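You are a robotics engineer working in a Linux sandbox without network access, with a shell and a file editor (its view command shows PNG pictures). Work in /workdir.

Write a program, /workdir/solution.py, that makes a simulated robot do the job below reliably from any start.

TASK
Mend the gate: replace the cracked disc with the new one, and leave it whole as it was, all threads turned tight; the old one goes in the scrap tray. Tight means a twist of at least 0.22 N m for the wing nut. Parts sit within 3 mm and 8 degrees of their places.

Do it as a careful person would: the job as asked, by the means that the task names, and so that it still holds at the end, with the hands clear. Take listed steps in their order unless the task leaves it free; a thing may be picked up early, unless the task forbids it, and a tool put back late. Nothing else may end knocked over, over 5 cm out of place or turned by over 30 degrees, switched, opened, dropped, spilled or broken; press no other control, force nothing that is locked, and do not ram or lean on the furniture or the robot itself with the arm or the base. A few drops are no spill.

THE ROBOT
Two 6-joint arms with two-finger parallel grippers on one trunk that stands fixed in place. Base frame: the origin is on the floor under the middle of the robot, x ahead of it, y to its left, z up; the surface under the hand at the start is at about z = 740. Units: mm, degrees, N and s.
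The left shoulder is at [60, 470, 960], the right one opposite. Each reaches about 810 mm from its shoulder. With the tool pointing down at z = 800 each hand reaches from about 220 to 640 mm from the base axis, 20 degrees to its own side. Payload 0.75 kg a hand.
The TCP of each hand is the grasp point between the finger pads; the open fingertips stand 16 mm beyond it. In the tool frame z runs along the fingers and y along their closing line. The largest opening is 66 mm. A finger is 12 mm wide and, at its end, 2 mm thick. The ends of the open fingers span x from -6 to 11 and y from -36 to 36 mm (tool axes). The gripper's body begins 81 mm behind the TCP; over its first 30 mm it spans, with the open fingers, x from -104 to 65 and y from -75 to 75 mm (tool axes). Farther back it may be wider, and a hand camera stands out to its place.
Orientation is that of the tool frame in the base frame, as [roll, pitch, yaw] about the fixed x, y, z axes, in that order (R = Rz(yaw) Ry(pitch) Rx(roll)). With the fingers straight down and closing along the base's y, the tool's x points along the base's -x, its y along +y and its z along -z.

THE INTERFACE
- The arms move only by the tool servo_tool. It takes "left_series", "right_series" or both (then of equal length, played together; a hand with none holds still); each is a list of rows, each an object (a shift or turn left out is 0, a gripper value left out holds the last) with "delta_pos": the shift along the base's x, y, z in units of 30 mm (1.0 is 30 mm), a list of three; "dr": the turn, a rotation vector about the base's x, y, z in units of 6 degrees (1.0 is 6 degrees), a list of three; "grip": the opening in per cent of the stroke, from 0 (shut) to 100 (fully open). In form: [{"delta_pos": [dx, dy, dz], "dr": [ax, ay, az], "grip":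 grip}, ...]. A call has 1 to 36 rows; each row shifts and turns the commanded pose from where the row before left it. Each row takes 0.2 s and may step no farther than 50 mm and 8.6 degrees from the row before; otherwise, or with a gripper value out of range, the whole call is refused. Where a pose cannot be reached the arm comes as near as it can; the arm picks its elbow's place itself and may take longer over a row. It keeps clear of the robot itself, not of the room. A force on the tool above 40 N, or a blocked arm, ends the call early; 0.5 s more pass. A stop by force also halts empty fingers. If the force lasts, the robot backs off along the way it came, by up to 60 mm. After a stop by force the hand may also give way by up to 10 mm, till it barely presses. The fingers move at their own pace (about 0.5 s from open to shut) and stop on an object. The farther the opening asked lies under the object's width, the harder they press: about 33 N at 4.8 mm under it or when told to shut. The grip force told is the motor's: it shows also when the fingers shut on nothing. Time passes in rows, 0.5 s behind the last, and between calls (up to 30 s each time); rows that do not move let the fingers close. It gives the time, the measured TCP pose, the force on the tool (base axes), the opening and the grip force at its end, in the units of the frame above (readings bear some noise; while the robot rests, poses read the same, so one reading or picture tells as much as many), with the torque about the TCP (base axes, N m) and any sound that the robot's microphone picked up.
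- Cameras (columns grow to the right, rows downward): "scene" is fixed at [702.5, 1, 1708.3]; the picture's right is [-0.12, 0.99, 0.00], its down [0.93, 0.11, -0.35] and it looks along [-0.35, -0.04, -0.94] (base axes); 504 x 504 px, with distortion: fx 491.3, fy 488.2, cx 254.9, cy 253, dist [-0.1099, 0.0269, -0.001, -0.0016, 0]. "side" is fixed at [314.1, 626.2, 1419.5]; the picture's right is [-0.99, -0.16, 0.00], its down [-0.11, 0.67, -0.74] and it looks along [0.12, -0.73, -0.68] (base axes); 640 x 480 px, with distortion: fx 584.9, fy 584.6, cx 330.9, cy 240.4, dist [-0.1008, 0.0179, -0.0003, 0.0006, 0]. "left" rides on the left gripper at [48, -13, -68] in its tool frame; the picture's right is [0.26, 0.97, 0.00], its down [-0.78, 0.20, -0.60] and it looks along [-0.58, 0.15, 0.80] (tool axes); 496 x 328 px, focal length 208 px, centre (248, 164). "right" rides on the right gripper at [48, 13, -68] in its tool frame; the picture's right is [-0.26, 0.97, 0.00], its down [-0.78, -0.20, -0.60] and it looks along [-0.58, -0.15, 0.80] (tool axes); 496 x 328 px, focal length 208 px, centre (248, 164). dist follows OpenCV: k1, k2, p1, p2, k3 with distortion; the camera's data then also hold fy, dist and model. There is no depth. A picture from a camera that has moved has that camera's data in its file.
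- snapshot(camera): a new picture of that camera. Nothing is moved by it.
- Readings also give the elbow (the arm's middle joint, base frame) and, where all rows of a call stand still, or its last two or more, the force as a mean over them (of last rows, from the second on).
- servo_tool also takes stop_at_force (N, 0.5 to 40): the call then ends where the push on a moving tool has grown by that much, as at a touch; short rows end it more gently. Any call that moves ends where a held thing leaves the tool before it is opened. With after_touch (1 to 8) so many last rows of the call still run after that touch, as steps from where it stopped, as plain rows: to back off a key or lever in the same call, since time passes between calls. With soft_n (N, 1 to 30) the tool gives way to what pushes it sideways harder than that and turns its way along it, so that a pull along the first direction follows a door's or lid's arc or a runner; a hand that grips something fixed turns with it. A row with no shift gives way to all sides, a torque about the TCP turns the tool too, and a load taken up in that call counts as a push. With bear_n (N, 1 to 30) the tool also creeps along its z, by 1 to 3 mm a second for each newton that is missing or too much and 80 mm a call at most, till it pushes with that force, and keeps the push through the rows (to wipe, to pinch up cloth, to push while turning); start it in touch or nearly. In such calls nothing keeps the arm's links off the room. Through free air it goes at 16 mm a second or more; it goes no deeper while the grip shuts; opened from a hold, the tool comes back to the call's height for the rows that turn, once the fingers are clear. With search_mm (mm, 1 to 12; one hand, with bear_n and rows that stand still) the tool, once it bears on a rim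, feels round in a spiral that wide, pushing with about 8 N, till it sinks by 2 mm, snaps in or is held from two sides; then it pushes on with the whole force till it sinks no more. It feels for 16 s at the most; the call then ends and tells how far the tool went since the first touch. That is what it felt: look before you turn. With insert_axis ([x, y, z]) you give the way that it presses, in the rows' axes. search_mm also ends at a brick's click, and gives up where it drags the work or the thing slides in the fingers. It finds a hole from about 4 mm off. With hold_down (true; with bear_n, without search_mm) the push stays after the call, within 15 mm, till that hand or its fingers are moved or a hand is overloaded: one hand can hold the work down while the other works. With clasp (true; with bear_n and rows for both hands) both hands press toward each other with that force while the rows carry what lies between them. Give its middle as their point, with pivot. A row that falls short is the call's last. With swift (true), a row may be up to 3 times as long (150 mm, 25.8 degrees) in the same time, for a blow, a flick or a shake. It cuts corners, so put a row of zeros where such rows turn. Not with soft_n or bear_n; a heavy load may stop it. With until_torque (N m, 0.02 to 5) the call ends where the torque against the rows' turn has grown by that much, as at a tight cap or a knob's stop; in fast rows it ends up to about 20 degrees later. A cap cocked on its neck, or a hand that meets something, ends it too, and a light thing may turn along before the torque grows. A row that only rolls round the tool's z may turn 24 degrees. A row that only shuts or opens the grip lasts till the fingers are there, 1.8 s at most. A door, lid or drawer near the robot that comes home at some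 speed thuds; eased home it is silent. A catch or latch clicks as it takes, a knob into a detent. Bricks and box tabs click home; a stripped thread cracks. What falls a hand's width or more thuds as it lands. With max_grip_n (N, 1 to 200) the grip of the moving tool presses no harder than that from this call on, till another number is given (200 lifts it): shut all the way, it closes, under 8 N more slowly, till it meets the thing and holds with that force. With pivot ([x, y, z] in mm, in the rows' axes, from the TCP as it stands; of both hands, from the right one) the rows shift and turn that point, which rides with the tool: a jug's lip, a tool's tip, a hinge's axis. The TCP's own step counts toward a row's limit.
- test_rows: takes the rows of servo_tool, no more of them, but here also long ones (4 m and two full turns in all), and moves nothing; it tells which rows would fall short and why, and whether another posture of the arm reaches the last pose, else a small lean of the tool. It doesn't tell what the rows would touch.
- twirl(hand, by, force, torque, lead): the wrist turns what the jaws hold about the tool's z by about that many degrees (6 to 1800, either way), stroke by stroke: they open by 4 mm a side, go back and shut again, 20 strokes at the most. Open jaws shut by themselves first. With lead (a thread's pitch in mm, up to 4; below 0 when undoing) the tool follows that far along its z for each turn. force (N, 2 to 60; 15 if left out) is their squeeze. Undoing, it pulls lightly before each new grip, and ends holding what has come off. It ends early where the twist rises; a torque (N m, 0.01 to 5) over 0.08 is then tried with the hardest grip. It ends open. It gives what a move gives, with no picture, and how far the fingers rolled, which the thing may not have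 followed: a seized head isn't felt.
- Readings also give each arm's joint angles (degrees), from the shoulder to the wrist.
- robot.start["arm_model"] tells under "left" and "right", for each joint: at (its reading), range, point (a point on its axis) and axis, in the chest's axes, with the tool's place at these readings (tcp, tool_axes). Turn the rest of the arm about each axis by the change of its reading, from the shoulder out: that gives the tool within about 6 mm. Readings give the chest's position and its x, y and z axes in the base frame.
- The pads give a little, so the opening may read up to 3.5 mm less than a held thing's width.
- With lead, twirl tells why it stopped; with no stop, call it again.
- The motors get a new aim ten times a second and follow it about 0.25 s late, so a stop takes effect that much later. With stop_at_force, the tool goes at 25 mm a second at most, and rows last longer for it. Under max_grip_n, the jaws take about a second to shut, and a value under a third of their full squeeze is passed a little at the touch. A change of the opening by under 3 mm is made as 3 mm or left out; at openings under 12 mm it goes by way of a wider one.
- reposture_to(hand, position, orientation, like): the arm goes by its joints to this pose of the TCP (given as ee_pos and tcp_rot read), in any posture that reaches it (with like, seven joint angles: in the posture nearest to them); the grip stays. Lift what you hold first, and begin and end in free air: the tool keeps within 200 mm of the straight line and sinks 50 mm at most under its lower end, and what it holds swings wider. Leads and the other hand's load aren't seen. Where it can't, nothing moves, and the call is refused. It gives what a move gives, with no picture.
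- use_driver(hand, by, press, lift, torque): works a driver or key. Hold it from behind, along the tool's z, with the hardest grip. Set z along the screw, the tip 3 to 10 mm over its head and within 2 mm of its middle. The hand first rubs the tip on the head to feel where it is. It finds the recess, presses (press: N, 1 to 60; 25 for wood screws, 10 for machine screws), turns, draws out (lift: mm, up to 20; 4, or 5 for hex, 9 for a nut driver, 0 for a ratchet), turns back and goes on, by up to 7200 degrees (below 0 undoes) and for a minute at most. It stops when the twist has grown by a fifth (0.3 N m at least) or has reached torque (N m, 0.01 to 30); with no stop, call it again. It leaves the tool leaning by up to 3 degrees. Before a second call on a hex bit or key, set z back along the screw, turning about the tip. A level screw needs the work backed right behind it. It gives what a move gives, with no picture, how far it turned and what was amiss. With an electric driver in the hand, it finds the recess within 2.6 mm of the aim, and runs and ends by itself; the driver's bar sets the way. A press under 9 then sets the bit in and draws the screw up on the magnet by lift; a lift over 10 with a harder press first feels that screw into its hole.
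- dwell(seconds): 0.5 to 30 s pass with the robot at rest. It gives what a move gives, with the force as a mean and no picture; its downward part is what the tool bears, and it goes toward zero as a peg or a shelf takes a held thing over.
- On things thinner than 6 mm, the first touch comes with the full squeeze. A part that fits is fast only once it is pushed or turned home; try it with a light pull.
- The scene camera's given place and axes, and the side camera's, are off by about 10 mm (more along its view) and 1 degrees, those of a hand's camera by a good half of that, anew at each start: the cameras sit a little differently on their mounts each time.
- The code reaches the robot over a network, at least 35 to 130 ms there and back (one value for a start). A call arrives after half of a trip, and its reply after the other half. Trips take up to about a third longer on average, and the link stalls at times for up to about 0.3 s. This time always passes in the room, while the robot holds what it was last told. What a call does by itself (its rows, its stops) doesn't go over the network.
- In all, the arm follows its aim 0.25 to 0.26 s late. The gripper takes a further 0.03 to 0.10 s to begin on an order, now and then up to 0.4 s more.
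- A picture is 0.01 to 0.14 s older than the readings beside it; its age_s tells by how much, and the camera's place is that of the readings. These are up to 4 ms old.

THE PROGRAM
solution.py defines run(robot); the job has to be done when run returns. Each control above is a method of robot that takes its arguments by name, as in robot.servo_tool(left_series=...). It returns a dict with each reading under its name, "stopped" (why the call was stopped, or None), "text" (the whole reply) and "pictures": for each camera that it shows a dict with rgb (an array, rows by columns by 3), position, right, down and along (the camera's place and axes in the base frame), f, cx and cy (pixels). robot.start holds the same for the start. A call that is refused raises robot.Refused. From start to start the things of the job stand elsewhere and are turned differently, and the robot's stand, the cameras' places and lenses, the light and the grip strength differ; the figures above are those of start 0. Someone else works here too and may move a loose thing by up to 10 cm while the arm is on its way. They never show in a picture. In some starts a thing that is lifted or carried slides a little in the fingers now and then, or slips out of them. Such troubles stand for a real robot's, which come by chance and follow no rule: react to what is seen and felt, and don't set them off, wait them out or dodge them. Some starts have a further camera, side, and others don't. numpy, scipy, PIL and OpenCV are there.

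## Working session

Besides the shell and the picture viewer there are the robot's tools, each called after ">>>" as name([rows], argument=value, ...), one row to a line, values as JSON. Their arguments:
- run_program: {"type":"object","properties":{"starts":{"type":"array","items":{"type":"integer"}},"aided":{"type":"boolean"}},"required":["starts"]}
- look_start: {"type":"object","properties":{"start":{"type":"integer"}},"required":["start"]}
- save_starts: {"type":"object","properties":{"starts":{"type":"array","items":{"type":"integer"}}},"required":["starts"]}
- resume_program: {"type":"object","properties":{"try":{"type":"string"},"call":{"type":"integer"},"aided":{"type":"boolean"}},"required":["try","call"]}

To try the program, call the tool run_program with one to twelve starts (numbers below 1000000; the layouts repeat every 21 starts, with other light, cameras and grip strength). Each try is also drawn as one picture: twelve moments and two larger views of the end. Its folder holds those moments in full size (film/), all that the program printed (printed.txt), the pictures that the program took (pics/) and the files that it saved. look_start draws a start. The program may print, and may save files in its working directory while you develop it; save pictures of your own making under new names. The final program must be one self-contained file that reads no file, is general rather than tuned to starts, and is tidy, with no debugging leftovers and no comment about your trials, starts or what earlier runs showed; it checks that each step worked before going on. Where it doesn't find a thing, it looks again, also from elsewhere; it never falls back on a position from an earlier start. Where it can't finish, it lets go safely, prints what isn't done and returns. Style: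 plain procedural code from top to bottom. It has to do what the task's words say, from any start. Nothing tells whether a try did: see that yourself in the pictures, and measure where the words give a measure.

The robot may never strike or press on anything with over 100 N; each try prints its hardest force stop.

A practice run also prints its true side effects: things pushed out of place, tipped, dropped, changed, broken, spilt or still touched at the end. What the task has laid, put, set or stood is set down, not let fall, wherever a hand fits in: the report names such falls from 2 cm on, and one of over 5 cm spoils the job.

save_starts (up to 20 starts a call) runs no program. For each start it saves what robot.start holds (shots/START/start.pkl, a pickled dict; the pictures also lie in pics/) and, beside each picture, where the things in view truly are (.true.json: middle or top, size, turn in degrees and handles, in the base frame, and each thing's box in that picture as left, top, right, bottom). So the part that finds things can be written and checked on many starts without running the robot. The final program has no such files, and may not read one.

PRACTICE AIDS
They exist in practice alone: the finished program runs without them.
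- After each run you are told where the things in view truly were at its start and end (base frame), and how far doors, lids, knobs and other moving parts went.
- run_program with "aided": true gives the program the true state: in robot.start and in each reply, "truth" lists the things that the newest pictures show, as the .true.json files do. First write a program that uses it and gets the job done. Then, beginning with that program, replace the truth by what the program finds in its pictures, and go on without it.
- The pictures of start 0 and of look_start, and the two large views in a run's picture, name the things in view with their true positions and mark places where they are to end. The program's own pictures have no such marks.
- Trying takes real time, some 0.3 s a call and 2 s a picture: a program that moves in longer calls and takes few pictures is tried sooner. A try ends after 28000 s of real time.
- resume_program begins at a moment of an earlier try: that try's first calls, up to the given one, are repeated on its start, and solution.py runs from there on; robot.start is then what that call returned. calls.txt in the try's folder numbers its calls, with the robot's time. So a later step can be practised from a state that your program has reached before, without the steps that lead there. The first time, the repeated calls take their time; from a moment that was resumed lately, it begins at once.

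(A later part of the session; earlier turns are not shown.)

View /workdir/w/m.png

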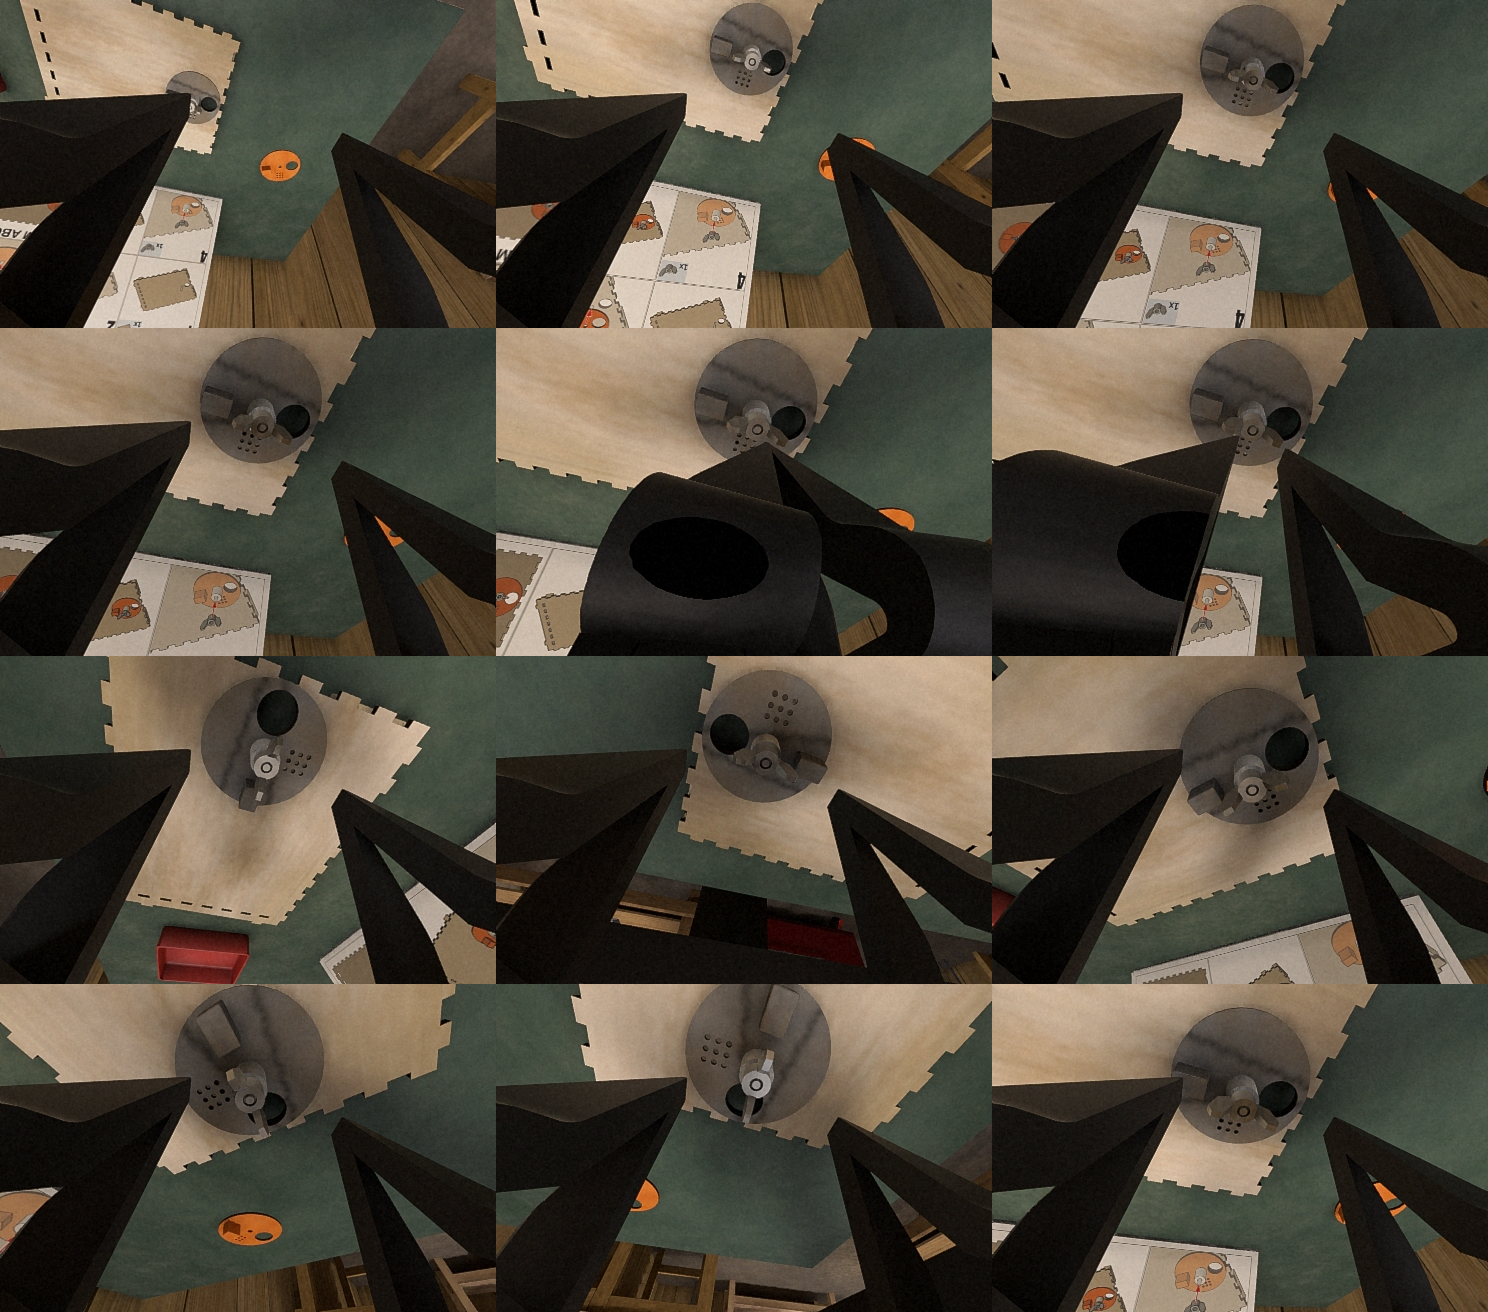

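```bash
cd /workdir; cat > w/kin.py <<'E'
import numpy as np
from scipy.spatial.transform import Rotation as Rot
from scipy.optimize import least_squares
IDX=[0,1,3,4,5,6]
def fk(model,q,chest=np.array([0,0,960.])):
    R=np.eye(3); t=np.zeros(3)
    for i in IDX:
        a=np.array(model['axis'][i],float); a/=np.linalg.norm(a); p=np.array(model['point'][i])
        Ri=Rot.from_rotvec(a*np.radians(q[i]-model['at'][i])).as_matrix()
        t=t+R@(p-Ri@p); R=R@Ri
    return R@np.array(model['tcp'])+t+chest, R@Rot.from_matrix(np.array(model['tool_axes']).T).as_matrix()
def ik(model,p,R,q0):
    def f(x):
        q=np.zeros(7); q[IDX]=x
        pp,RR=fk(model,q)
        return np.r_[pp-p,200*Rot.from_matrix(RR@R.T).as_rotvec()]
    x=least_squares(f,np.array(q0)[IDX]).x
    q=np.zeros(7); q[IDX]=x
    return q
E
cat > w/a1.py <<'E'
import pickle,sys,numpy as np
sys.path.insert(0,'w'); from kin import *
np.set_printoptions(precision=2,suppress=True,linewidth=200)
st=pickle.load(open('shots/0/start.pkl','rb')); M=st['arm_model']['left']
L=pickle.load(open('runs/003_start0/log.pkl','rb'))
yaws=[0,0,0,0,0,-90,-180,-45,45,90]+[0]*100
k=0
for tag,r in L:
    if not tag.startswith('go'): continue
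    p=np.array([float(x) for x in tag[4:-1].split()]); R=Rot.from_euler('xyz',[180,0,180+yaws[k]],degrees=True).as_matrix(); k+=1
    q=np.array(r['left_joint angles']); qc=ik(M,p,R,q)
    print(p,qc[IDX],(q-qc)[IDX],fk(M,q)[0]-r['left_ee_pos'],r['left_wrist_force'])
E
python3 w/a1.py
python3 - <<'E'
import cv2,numpy as np,glob
out=[]
for f,c in (('013',(265,95)),('016',(270,95)),('018',(258,115)),('021',(250,95)),('023',(262,85)),('026',(250,105))):
    im=cv2.imread(f'/workdir/runs/003_start0/pics/{f}_left.png')
    cr=cv2.getRectSubPix(im,(160,160),c)
    cr=(255*(cr/255.)**0.6).astype(np.uint8)
    out.append(cv2.resize(cr,None,fx=4,fy=4,interpolation=cv2.INTER_CUBIC))
cv2.imwrite('/workdir/w/m.png',np.vstack([np.hstack(out[:3]),np.hstack(out[3:])]))
E
```

```text
[434.  48. 926.] [48.44 48.5  39.3   0.03 92.23 48.4 ] [ 0.06 -0.3   0.6   0.17 -0.23 -0.2 ] [ 0.06 -0.02  0.39] [-13.7, 14.6, -2.9]
[434.  48. 866.] [48.44 49.61 48.7   0.03 81.73 48.4 ] [ 0.06 -0.91  0.1   0.17  0.37 -0.2 ] [-0.18  0.17  0.08] [3.0, -4.7, 3.9]
[434.  48. 836.] [48.44 51.24 51.41  0.03 77.39 48.4 ] [ 0.06 -1.24  1.09  0.17 -0.39 -0.2 ] [ 0.21 -0.03  0.17] [3.4, -3.7, 3.3]
[434.  48. 836.] [48.44 51.24 51.41  0.03 77.39 48.4 ] [ 0.06 -1.24  1.49  0.17 -0.69 -0.2 ] [0.17 0.17 0.22] [3.4, -3.1, 1.8]
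[434.  48. 836.] [48.44 51.24 51.41  0.03 77.39 48.4 ] [ 0.06 -1.14  1.49  0.17 -0.69 -0.2 ] [ 0.33 -0.17 -0.06] [3.1, -4.1, 2.8]
[434.  48. 831.] [ 48.45  51.58  51.73  -0.04  76.73 -41.58] [-0.35 -0.18  0.17  1.24  1.17 -0.62] [-0.03  0.02 -0.53] [-12.6, 13.3, -0.9]
[434.  48. 831.] [  48.46   51.55   51.79   -0.04   76.63 -131.57] [-0.16  1.55 -2.99  0.24  3.87  0.07] [-0.34 -0.39  0.1 ] [-11.8, 14.8, -0.1]
[434.  48. 831.] [48.45 51.58 51.73 -0.   76.74  3.41] [-0.35  1.52  0.67  0.9   0.06 -1.11] [-0.17  0.19 -0.11] [13.5, -15.1, -1.3]
[434.  48. 831.] [48.44 51.54 51.79  0.04 76.66 93.39] [ 0.26  0.86  1.71 -0.94 -0.76  0.11] [-0.03 -0.26  0.67] [5.8, -7.1, -3.5]
[434.  48. 831.] [ 48.45  51.53  51.82   0.03  76.61 138.4 ] [ 0.35  0.87  0.38 -1.23  1.09  0.1 ] [-0.39 -0.02 -0.18] [-7.0, 7.6, -1.4]
[434.  48. 836.] [48.44 51.24 51.41  0.03 77.39 48.4 ] [ 0.16  0.86  2.09 -0.13 -1.29  0.2 ] [ 0.6  -0.11  0.48] [6.5, -8.5, -3.6]
[435.  48. 836.] [48.37 51.43 51.04  0.03 77.56 48.32] [ 0.23  0.67  2.46 -0.13 -1.26  0.18] [ 0.04  0.11 -0.3 ] [-4.3, 4.8, -4.7]
[436.  48. 836.] [48.29 51.62 50.67  0.03 77.74 48.24] [ 0.31  0.48  2.53 -0.13 -1.34  0.16] [-0.32 -0.13 -0.11] [-4.4, 4.4, -3.0]
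[437.  48. 836.] [48.21 51.81 50.3   0.03 77.92 48.17] [ 0.19  0.29  2.2  -0.13 -1.12  0.03] [ 0.06  0.07 -0.2 ] [-4.0, 6.0, -3.4]
[438.  48. 836.] [48.14 52.   49.93  0.03 78.1  48.09] [ 0.16  0.1   2.07 -0.13 -1.    0.01] [-0.02  0.12 -0.47] [-7.3, 8.9, -2.6]
[439.  48. 836.] [48.06 52.2  49.55  0.03 78.28 48.02] [ 0.24 -0.1   2.15 -0.13 -0.98  0.08] [-0.33 -0.23 -0.16] [-9.4, 7.7, -2.5]
[440.  48. 836.] [47.99 52.4  49.16  0.03 78.47 47.94] [ 0.21 -0.4   2.34 -0.13 -1.07  0.06] [0.15 0.11 0.43] [-8.7, 8.1, -1.8]
[439.  48. 836.] [48.06 52.2  49.55  0.03 78.28 48.02] [ 0.14 -0.2   1.95 -0.13 -0.88 -0.02] [0.05 0.21 0.23] [3.1, -2.6, 0.1]
[438.  48. 836.] [48.14 52.   49.93  0.03 78.1  48.09] [ 0.06 -0.    1.57 -0.13 -0.9  -0.09] [ 0.21 -0.01  0.23] [8.9, -8.9, 1.1]
[437.  48. 836.] [48.21 51.81 50.3   0.03 77.92 48.17] [-0.01  0.19  1.2  -0.13 -0.72 -0.17] [ 0.21 -0.11  0.33] [8.1, -8.1, 1.1]
[436.  48. 836.] [48.29 51.62 50.67  0.03 77.74 48.24] [-0.09  0.38  1.53 -0.13 -0.84 -0.24] [-0.    0.08 -0.01] [11.7, -11.6, -0.2]
[435.  48. 836.] [48.37 51.43 51.04  0.03 77.56 48.32] [-0.17  0.57  1.26 -0.13 -0.66 -0.32] [0.08 0.14 0.39] [11.6, -12.3, -0.2]
[434.  48. 836.] [48.44 51.24 51.41  0.03 77.39 48.4 ] [-0.04  0.76  0.99 -0.13 -0.49 -0.3 ] [-0.6  -0.   -0.11] [6.4, -7.0, -0.5]
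[434.  49. 836.] [48.37 51.03 51.81  0.03 77.19 48.33] [ 0.03  0.97  0.89 -0.13 -0.49 -0.23] [-0.19 -0.25 -0.42] [11.2, -11.3, -1.4]
[434.  50. 836.] [48.31 50.82 52.21  0.03 77.   48.26] [ 0.09  1.08  1.29 -0.13 -0.7  -0.16] [-0.28 -0.17  0.44] [12.0, -13.9, -2.0]
[434.  51. 836.] [48.24 50.61 52.61  0.03 76.81 48.19] [ 0.16  1.29  1.29 -0.13 -0.71 -0.09] [-0.31 -0.33 -0.36] [13.2, -14.9, -2.1]
[434.  52. 836.] [48.17 50.41 53.01  0.03 76.62 48.12] [ 0.23  1.29  1.19 -0.13 -0.72 -0.02] [-0.1  -0.52  0.48] [13.8, -14.8, -2.6]
[434.  53. 836.] [48.1  50.2  53.39  0.03 76.43 48.06] [ 0.2   1.5   0.91 -0.13 -0.53  0.04] [ 0.3   0.39 -0.11] [12.4, -14.1, -1.5]
[434.  54. 836.] [48.03 50.   53.78  0.03 76.25 47.99] [ 0.17  1.4   0.92 -0.13 -0.55  0.01] [ 0.27  0.13 -0.  ] [12.9, -13.9, -2.4]
[434.  53. 836.] [48.1  50.2  53.39  0.03 76.43 48.06] [ 0.1   1.1   1.41 -0.13 -0.73 -0.06] [0.1  0.21 0.37] [7.8, -8.1, -2.3]
[434.  52. 836.] [48.17 50.41 53.01  0.03 76.62 48.12] [ 0.03  0.89  1.79 -0.13 -0.92 -0.12] [0.1  0.21 0.17] [2.5, -2.0, -3.3]
[434.  51. 836.] [48.24 50.61 52.61  0.03 76.81 48.19] [-0.04  0.69  1.99 -0.13 -1.01 -0.19] [ 0.23 -0.06  0.17] [-3.9, 4.9, -3.4]
[434.  50. 836.] [48.31 50.82 52.21  0.03 77.   48.26] [-0.11  0.48  2.39 -0.03 -1.2  -0.26] [-0.13 -0.09 -0.23] [-3.6, 4.9, -4.1]
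[434.  49. 836.] [48.37 51.03 51.81  0.03 77.19 48.33] [-0.07  0.27  2.39 -0.03 -1.09 -0.33] [-0.14 -0.02 -0.43] [-1.5, 2.6, -3.0]
[434.  48. 836.] [48.44 51.24 51.41  0.03 77.39 48.4 ] [-0.14 -0.04  2.59 -0.03 -1.19 -0.4 ] [0.14 0.14 0.34] [-5.9, 7.9, -4.2]
[434.  48. 837.] [48.44 51.17 51.33  0.03 77.52 48.4 ] [-0.04  0.03  2.57 -0.03 -1.22 -0.3 ] [-0.3  -0.11  0.35] [-6.5, 7.5, -2.5]
[434.  48. 838.] [48.44 51.11 51.26  0.03 77.66 48.4 ] [-0.04  0.09  2.14 -0.03 -1.06 -0.3 ] [-0.09 -0.03  0.26] [-6.0, 7.7, -2.4]
[434.  48. 839.] [48.44 51.05 51.18  0.03 77.8  48.4 ] [-0.04  0.15  2.12 -0.03 -1.1  -0.3 ] [ 0.1  -0.13  0.37] [-5.3, 7.8, -3.8]
[434.  48. 840.] [48.44 50.99 51.1   0.03 77.94 48.4 ] [-0.04  0.21  2.1  -0.03 -1.04 -0.3 ] [ 0.06 -0.07  0.09] [-5.5, 6.8, -3.1]
[434.  48. 841.] [48.44 50.93 51.03  0.03 78.08 48.4 ] [-0.04  0.27  1.97 -0.03 -1.08 -0.3 ] [ 0.06 -0.12  0.09] [-5.9, 7.0, -3.2]
[434.  48. 842.] [48.44 50.87 50.95  0.03 78.22 48.4 ] [-0.04  0.33  2.05 -0.03 -1.02 -0.3 ] [-0.3   0.3  -0.19] [-5.7, 5.7, -3.4]
[434.  48. 841.] [48.44 50.93 51.03  0.03 78.08 48.4 ] [-0.04  0.27  1.77 -0.03 -0.88 -0.3 ] [ 0.03  0.19 -0.09] [-6.7, 7.8, -3.3]
[434.  48. 840.] [48.44 50.99 51.1   0.03 77.94 48.4 ] [-0.04  0.21  1.5  -0.03 -0.74 -0.3 ] [-0.14  0.18 -0.49] [-7.6, 8.9, -3.0]
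[434.  48. 839.] [48.44 51.05 51.18  0.03 77.8  48.4 ] [-0.04  0.15  1.32 -0.03 -0.6  -0.3 ] [-0.03  0.02 -0.28] [-3.2, 3.6, -1.3]
[434.  48. 838.] [48.44 51.11 51.26  0.03 77.66 48.4 ] [-0.04  0.09  1.24 -0.03 -0.56 -0.3 ] [-0.2   0.36 -0.29] [6.5, -6.3, 0.8]
[434.  48. 837.] [48.44 51.17 51.33  0.03 77.52 48.4 ] [-0.04  0.03  1.17 -0.03 -0.52 -0.3 ] [-0.17  0.2  -0.19] [3.1, -3.1, 0.1]
[434.  48. 836.] [48.44 51.24 51.41  0.03 77.39 48.4 ] [-0.04 -0.04  1.29 -0.03 -0.69 -0.3 ] [ 0.   -0.07 -0.22] [7.4, -9.2, 0.9]
```

View /workdir/w/m.png

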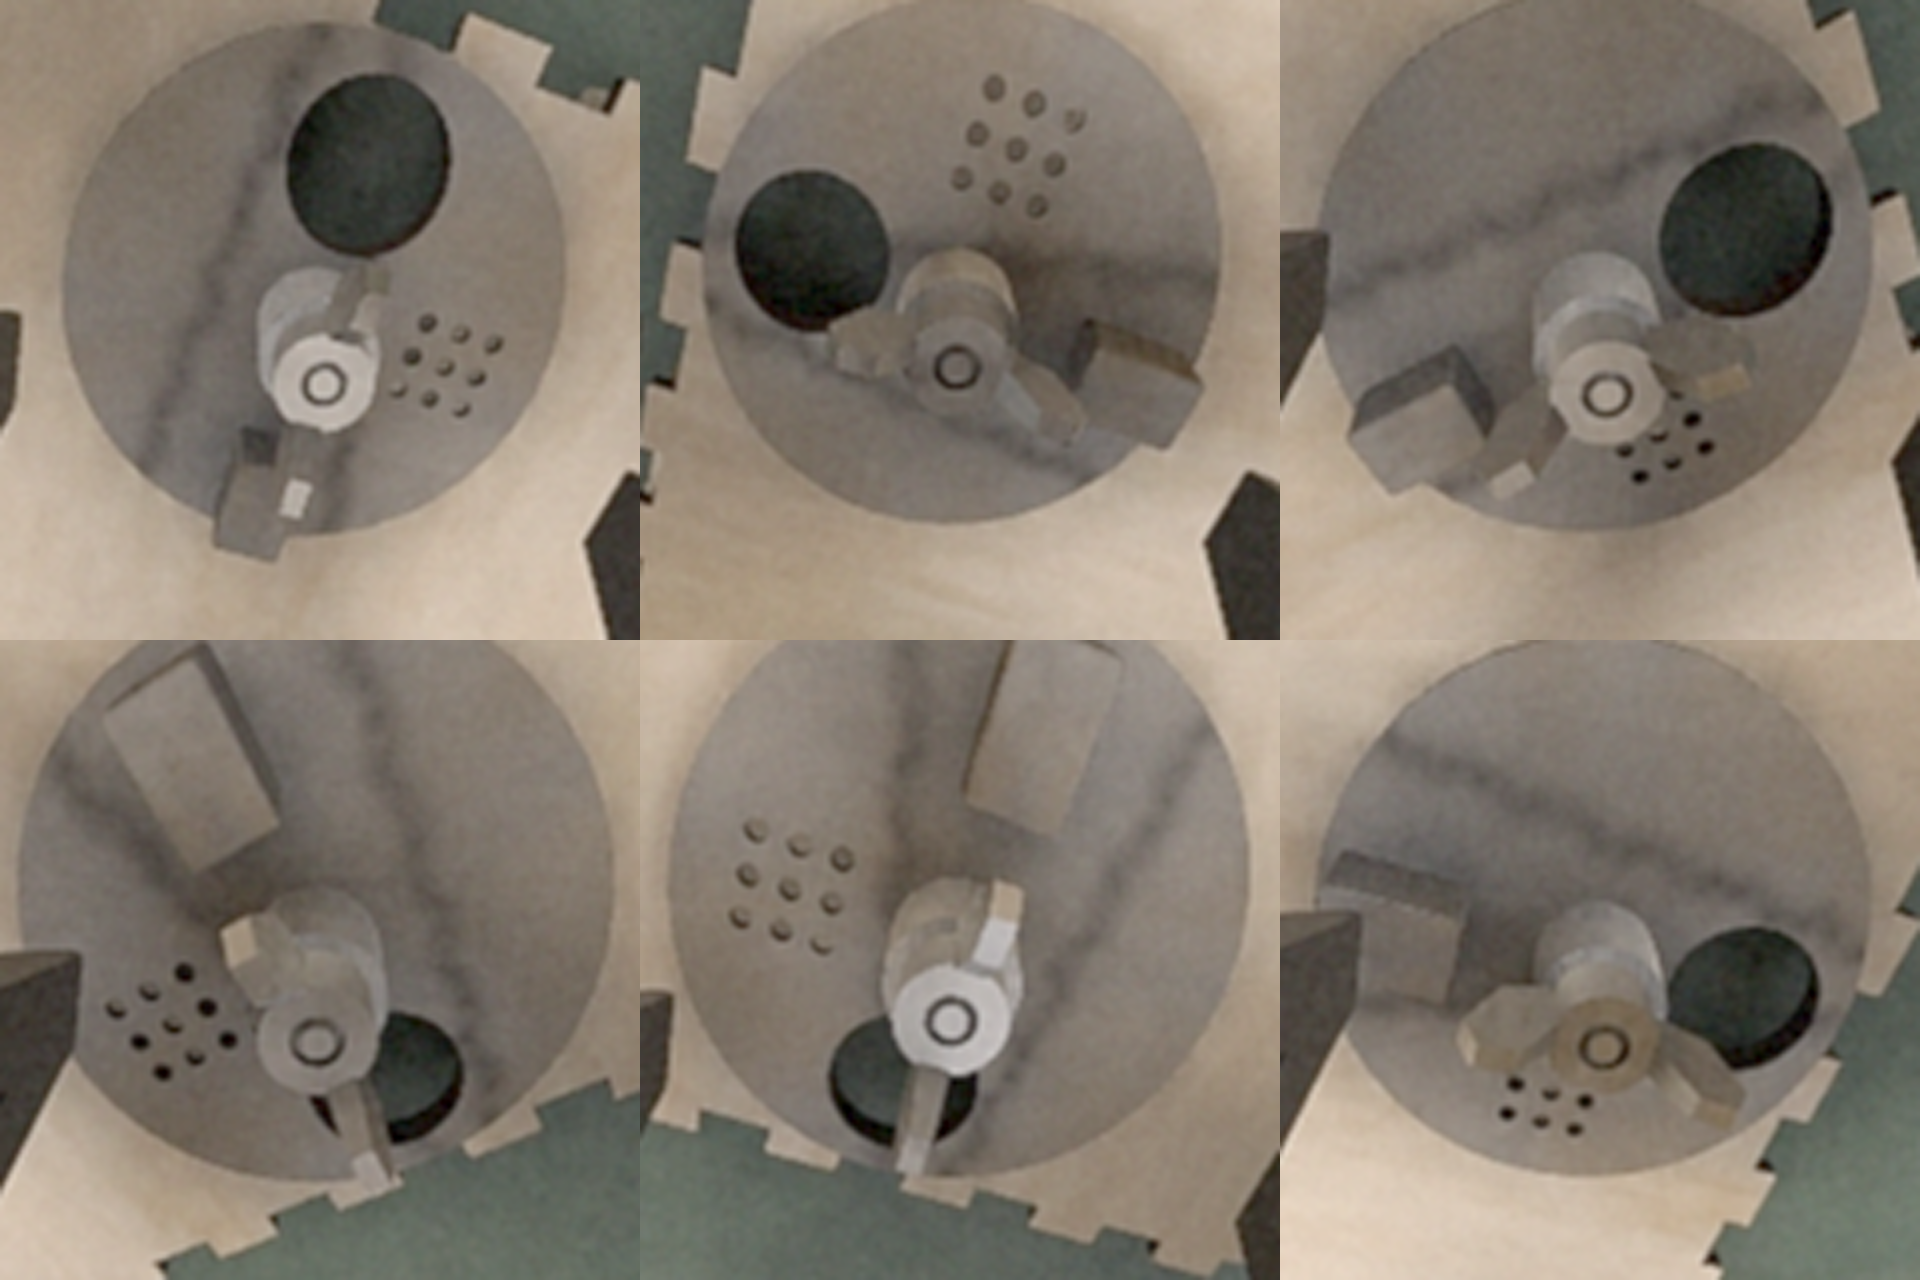

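```bash
cd /workdir; python3 - <<'E'
import cv2,numpy as np,pickle
from scipy.spatial.transform import Rotation as Rot
np.set_printoptions(precision=3,suppress=True,linewidth=200)
ims=[]
for s in range(40):
    d=pickle.load(open(f'shots/{s}/start.pkl','rb'))
    for h in ('left','right'):
        p=d['pictures'][h]
        R=Rot.from_euler('xyz',d[h+'_tcp_rot'],degrees=True).as_matrix()
        if s<12: print(s,h,list(d['pictures']),p['rgb'].shape,p['f'],p['cx'],p['cy'],p.get('dist'),R.T@(p['position']-np.array(d[h+'_ee_pos'])),R.T@p['along'],R.T@p['right'])
        if 1<=s<=10: ims.append(p['rgb'][:,:,::-1])
cv2.imwrite('w/m.png',np.vstack([np.hstack(ims[i:i+4]) for i in range(0,20,4)]))
E
```

```text
0 left ['scene', 'right', 'left', 'side'] (328, 496, 3) 208.3 248.0 164.0 None [ 46.943 -13.172 -67.61 ] [-0.576  0.153  0.803] [ 0.255  0.967 -0.001]
0 right ['scene', 'right', 'left', 'side'] (328, 496, 3) 208.3 248.0 164.0 None [ 48.594  13.088 -68.019] [-0.576 -0.153  0.803] [-0.256  0.967 -0.   ]
1 left ['scene', 'right', 'left', 'side'] (328, 496, 3) 208.3 248.0 164.0 None [ 46.648 -12.692 -67.489] [-0.578  0.152  0.802] [0.257 0.967 0.001]
1 right ['scene', 'right', 'left', 'side'] (328, 496, 3) 208.3 248.0 164.0 None [ 48.468  12.973 -68.272] [-0.577 -0.154  0.802] [-0.255  0.967  0.002]
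2 left ['scene', 'right', 'left', 'side'] (328, 496, 3) 208.3 248.0 164.0 None [ 47.131 -12.375 -67.587] [-0.577  0.153  0.802] [ 0.255  0.967 -0.001]
2 right ['scene', 'right', 'left', 'side'] (328, 496, 3) 208.3 248.0 164.0 None [ 47.935  12.227 -68.115] [-0.579 -0.152  0.801] [-0.257  0.966 -0.002]
3 left ['scene', 'right', 'left', 'side'] (328, 496, 3) 208.3 248.0 164.0 None [ 47.29  -13.811 -67.513] [-0.577  0.152  0.803] [0.255 0.967 0.001]
3 right ['scene', 'right', 'left', 'side'] (328, 496, 3) 208.3 248.0 164.0 None [ 47.457  13.287 -68.195] [-0.576 -0.153  0.803] [-0.256  0.967  0.001]
4 left ['scene', 'right', 'left', 'side'] (328, 496, 3) 208.3 248.0 164.0 None [ 46.632 -12.689 -67.87 ] [-0.576  0.154  0.802] [ 0.256  0.967 -0.002]
4 right ['scene', 'right', 'left', 'side'] (328, 496, 3) 208.3 248.0 164.0 None [ 48.176  12.806 -68.08 ] [-0.577 -0.151  0.803] [-0.255  0.967 -0.002]
5 left ['scene', 'right', 'left', 'side'] (328, 496, 3) 208.3 248.0 164.0 None [ 47.689 -11.81  -67.688] [-0.576  0.152  0.803] [0.255 0.967 0.001]
5 right ['scene', 'right', 'left', 'side'] (328, 496, 3) 208.3 248.0 164.0 None [ 46.958  11.566 -68.301] [-0.575 -0.153  0.803] [-0.256  0.967  0.001]
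6 left ['scene', 'right', 'left', 'side'] (328, 496, 3) 208.3 248.0 164.0 None [ 48.449 -12.178 -67.495] [-0.577  0.151  0.803] [0.255 0.967 0.002]
6 right ['scene', 'right', 'left', 'side'] (328, 496, 3) 208.3 248.0 164.0 None [ 46.477  12.185 -68.309] [-0.576 -0.154  0.803] [-0.256  0.967  0.002]
7 left ['scene', 'right', 'left', 'side'] (328, 496, 3) 208.3 248.0 164.0 None [ 46.99  -12.676 -67.552] [-0.577  0.152  0.802] [0.255 0.967 0.   ]
7 right ['scene', 'right', 'left', 'side'] (328, 496, 3) 208.3 248.0 164.0 None [ 48.073  12.488 -68.195] [-0.576 -0.152  0.803] [-0.256  0.967 -0.001]
8 left ['scene', 'right', 'left', 'side'] (328, 496, 3) 208.3 248.0 164.0 None [ 48.047 -11.863 -67.216] [-0.578  0.152  0.802] [0.255 0.967 0.   ]
8 right ['scene', 'right', 'left', 'side'] (328, 496, 3) 208.3 248.0 164.0 None [ 46.778  11.304 -68.376] [-0.577 -0.153  0.802] [-0.258  0.966 -0.   ]
9 left ['scene', 'right', 'left', 'side'] (328, 496, 3) 208.3 248.0 164.0 None [ 46.766 -13.355 -67.663] [-0.577  0.153  0.802] [0.256 0.967 0.   ]
9 right ['scene', 'right', 'left', 'side'] (328, 496, 3) 208.3 248.0 164.0 None [ 48.319  12.881 -68.42 ] [-0.578 -0.153  0.802] [-0.257  0.966 -0.001]
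10 left ['scene', 'right', 'left', 'side'] (328, 496, 3) 208.3 248.0 164.0 None [ 47.642 -13.257 -67.629] [-0.577  0.152  0.803] [0.256 0.967 0.   ]
10 right ['scene', 'right', 'left', 'side'] (328, 496, 3) 208.3 248.0 164.0 None [ 47.299  12.925 -68.087] [-0.578 -0.154  0.802] [-0.256  0.966  0.001]
11 left ['scene', 'right', 'left', 'side'] (328, 496, 3) 208.3 248.0 164.0 None [ 46.888 -13.478 -67.363] [-0.576  0.154  0.803] [ 0.256  0.967 -0.001]
11 right ['scene', 'right', 'left', 'side'] (328, 496, 3) 208.3 248.0 164.0 None [ 48.295  13.244 -68.445] [-0.577 -0.152  0.803] [-0.256  0.967 -0.   ]
```

View /workdir/w/m.png

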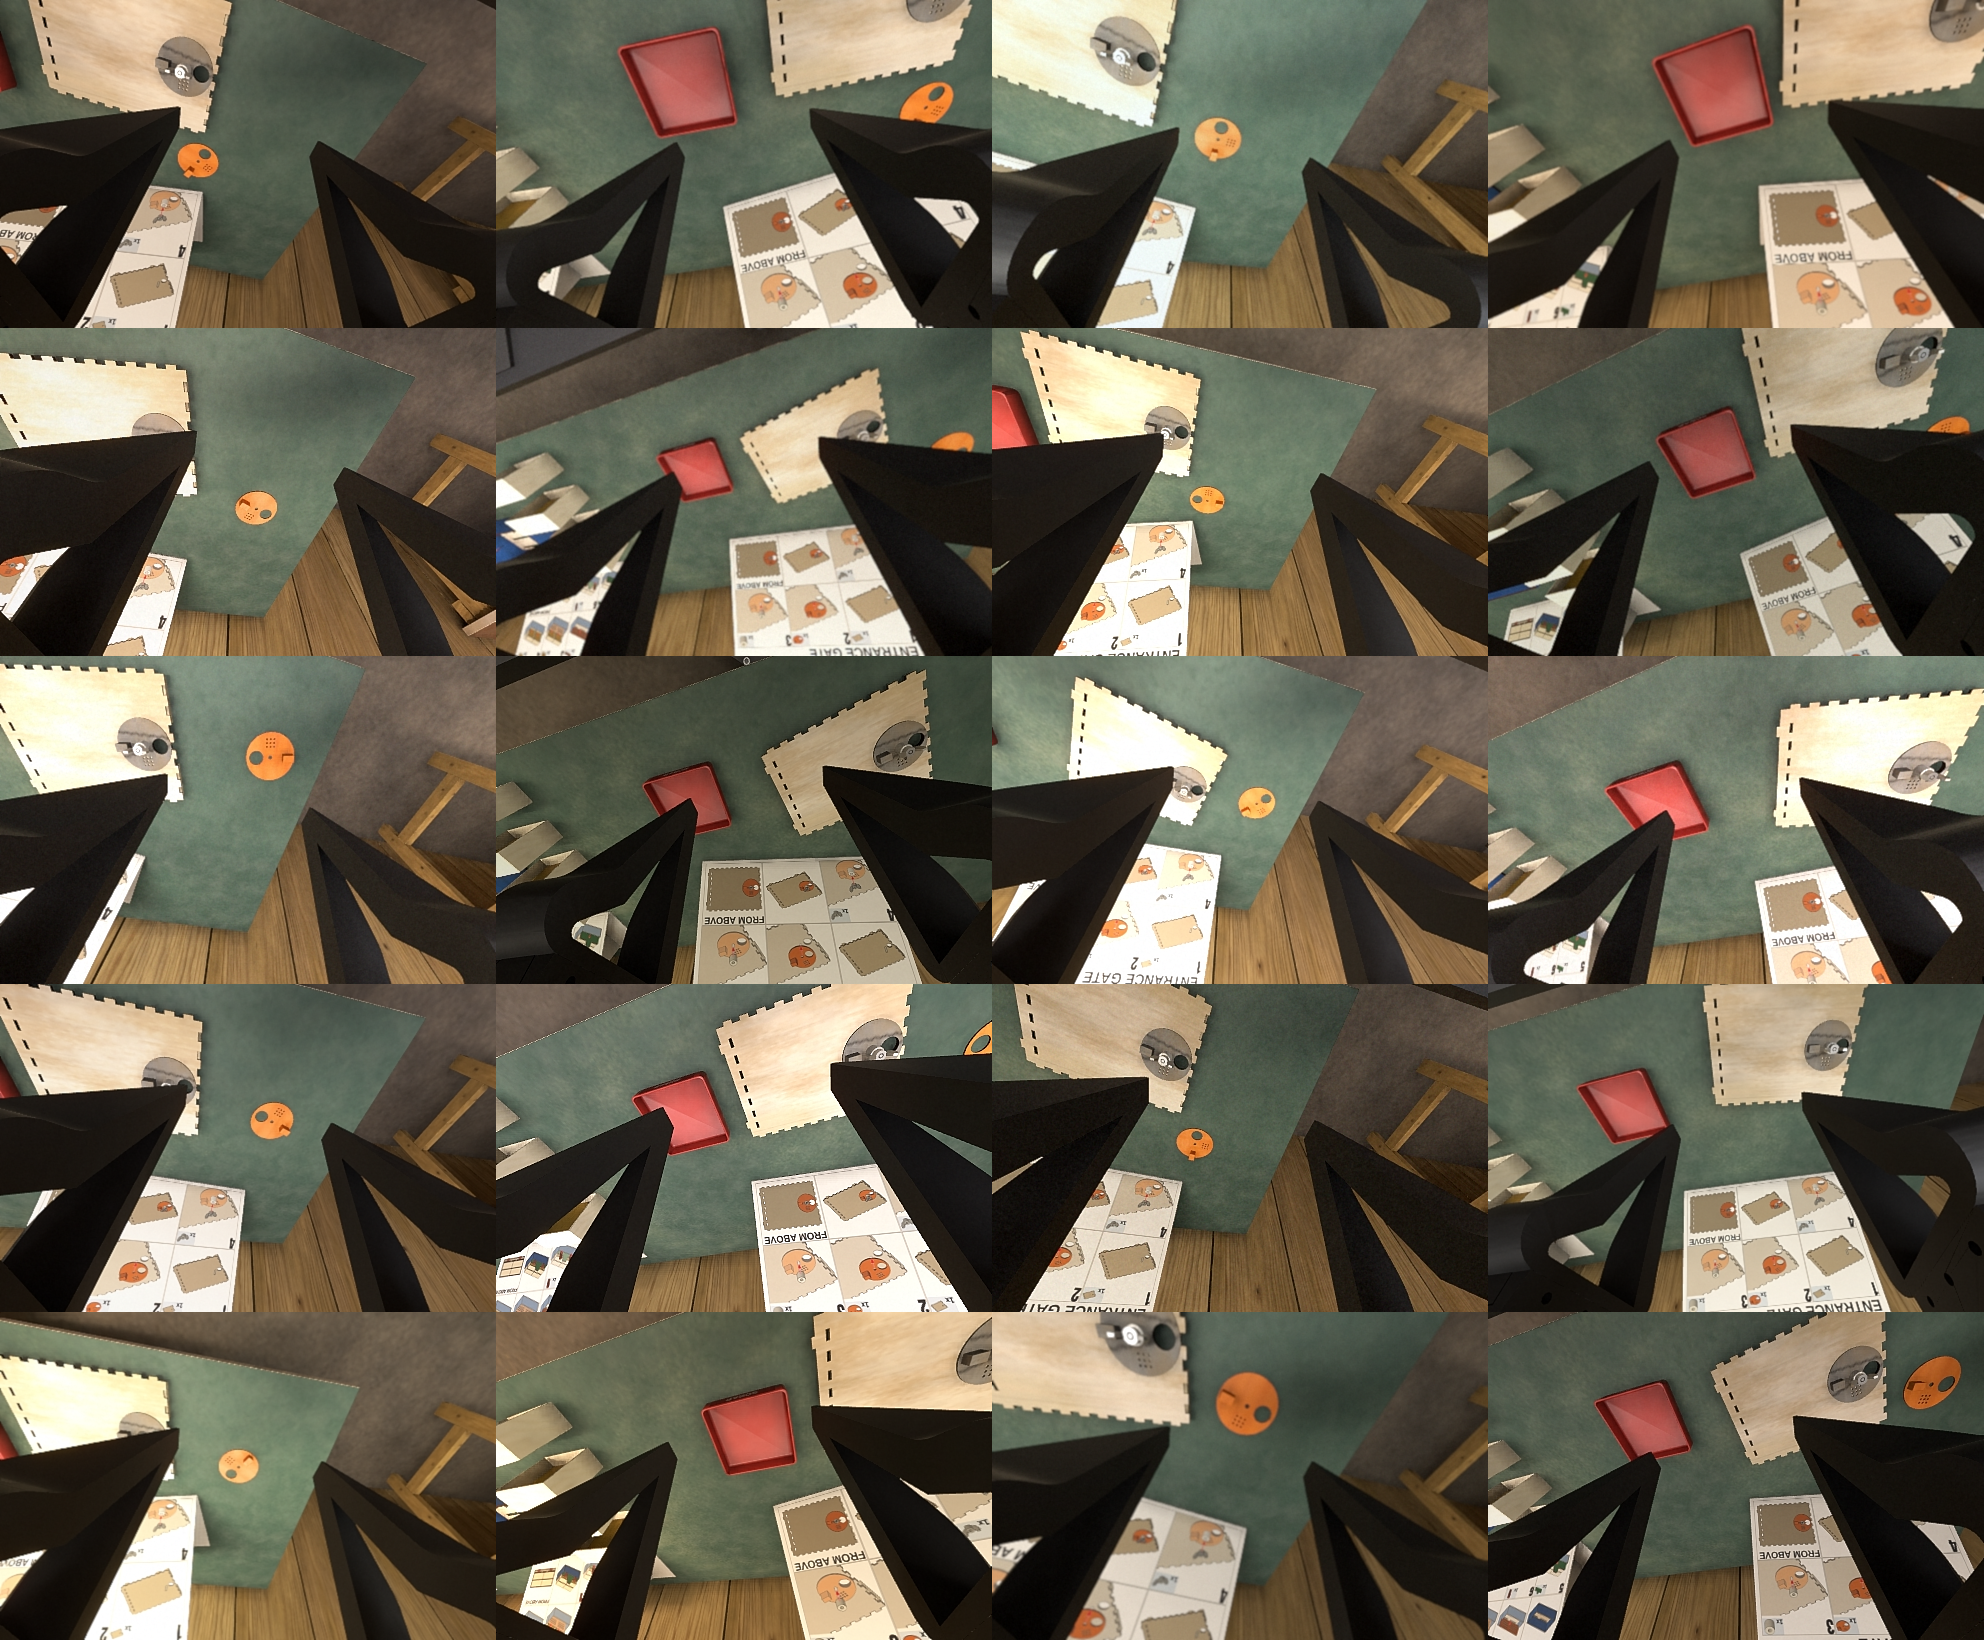

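```bash
cd /workdir; cat > w/vis.py <<'E'
import numpy as np, cv2, pickle, json
from scipy.spatial.transform import Rotation as Rot
np.set_printoptions(precision=2,suppress=True,linewidth=200)
def T_(R,t):
    T=np.eye(4); T[:3,:3]=R; T[:3,3]=t; return T
def Rz(a): return Rot.from_euler('z',a,degrees=True).as_matrix()
def cam_T(p):
    R=np.c_[p['right'],p['down'],p['along']]
    return T_(Rot.from_matrix(R).as_matrix(),p['position'])
def proj(p,Tco,P):
    X=P@Tco[:3,:3].T+Tco[:3,3]
    x=X[...,0]/X[...,2]; y=X[...,1]/X[...,2]
    if p.get('dist') is not None:
        k1,k2,p1,p2,k3=p['dist']; r2=x*x+y*y; g=1+k1*r2+k2*r2**2+k3*r2**3
        x,y=x*g+2*p1*x*y+p2*(r2+2*x*x), y*g+p1*(r2+2*y*y)+2*p2*x*y
    return np.stack([p['f']*x+p['cx'],p.get('fy',p['f'])*y+p['cy']],-1)
def rect(p,Tco,xr,yr,s,z=0):
    xs=np.arange(xr[0],xr[1],1/s); ys=np.arange(yr[1],yr[0],-1/s)
    X,Y=np.meshgrid(xs,ys); uv=proj(p,Tco,np.stack([X,Y,X*0+z],-1)).astype(np.float32)
    return cv2.remap(p['rgb'],uv[...,0],uv[...,1],cv2.INTER_CUBIC)
def truth(s):
    T={}
    for c in ('scene','side','left','right'):
        for t in json.load(open(f'/workdir/shots/{s}/pics/000_{c}.true.json'))['things']: T[t['name']]=t
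    return T
def start(s): return pickle.load(open(f'/workdir/shots/{s}/start.pkl','rb'))
def save(name,im): cv2.imwrite('/workdir/w/'+name,np.ascontiguousarray(im[:,:,::-1]) if im.ndim==3 else im)
def tile(ims,n):
    ims=list(ims)
    while len(ims)%n: ims.append(ims[0]*0)
    return np.vstack([np.hstack(ims[i:i+n]) for i in range(0,len(ims),n)])
E
cat > w/a2.py <<'E'
import sys; sys.path.insert(0,'/workdir/w'); from vis import *
out=[]
for s,c in ((0,'scene'),(7,'scene'),(2,'side'),(10,'right'),(4,'left'),(7,'right')):
    d=start(s); t=truth(s)['cracked disc']; p=d['pictures'][c]
    Two=T_(Rz(t['yaw']),t['centre'][:2]+[757])
    out.append(rect(p,np.linalg.inv(cam_T(p))@Two,(-80,240),(-130,130),2))
save('m.png',tile(out,3))
E
python3 w/a2.py
```

```text
(no output)
```

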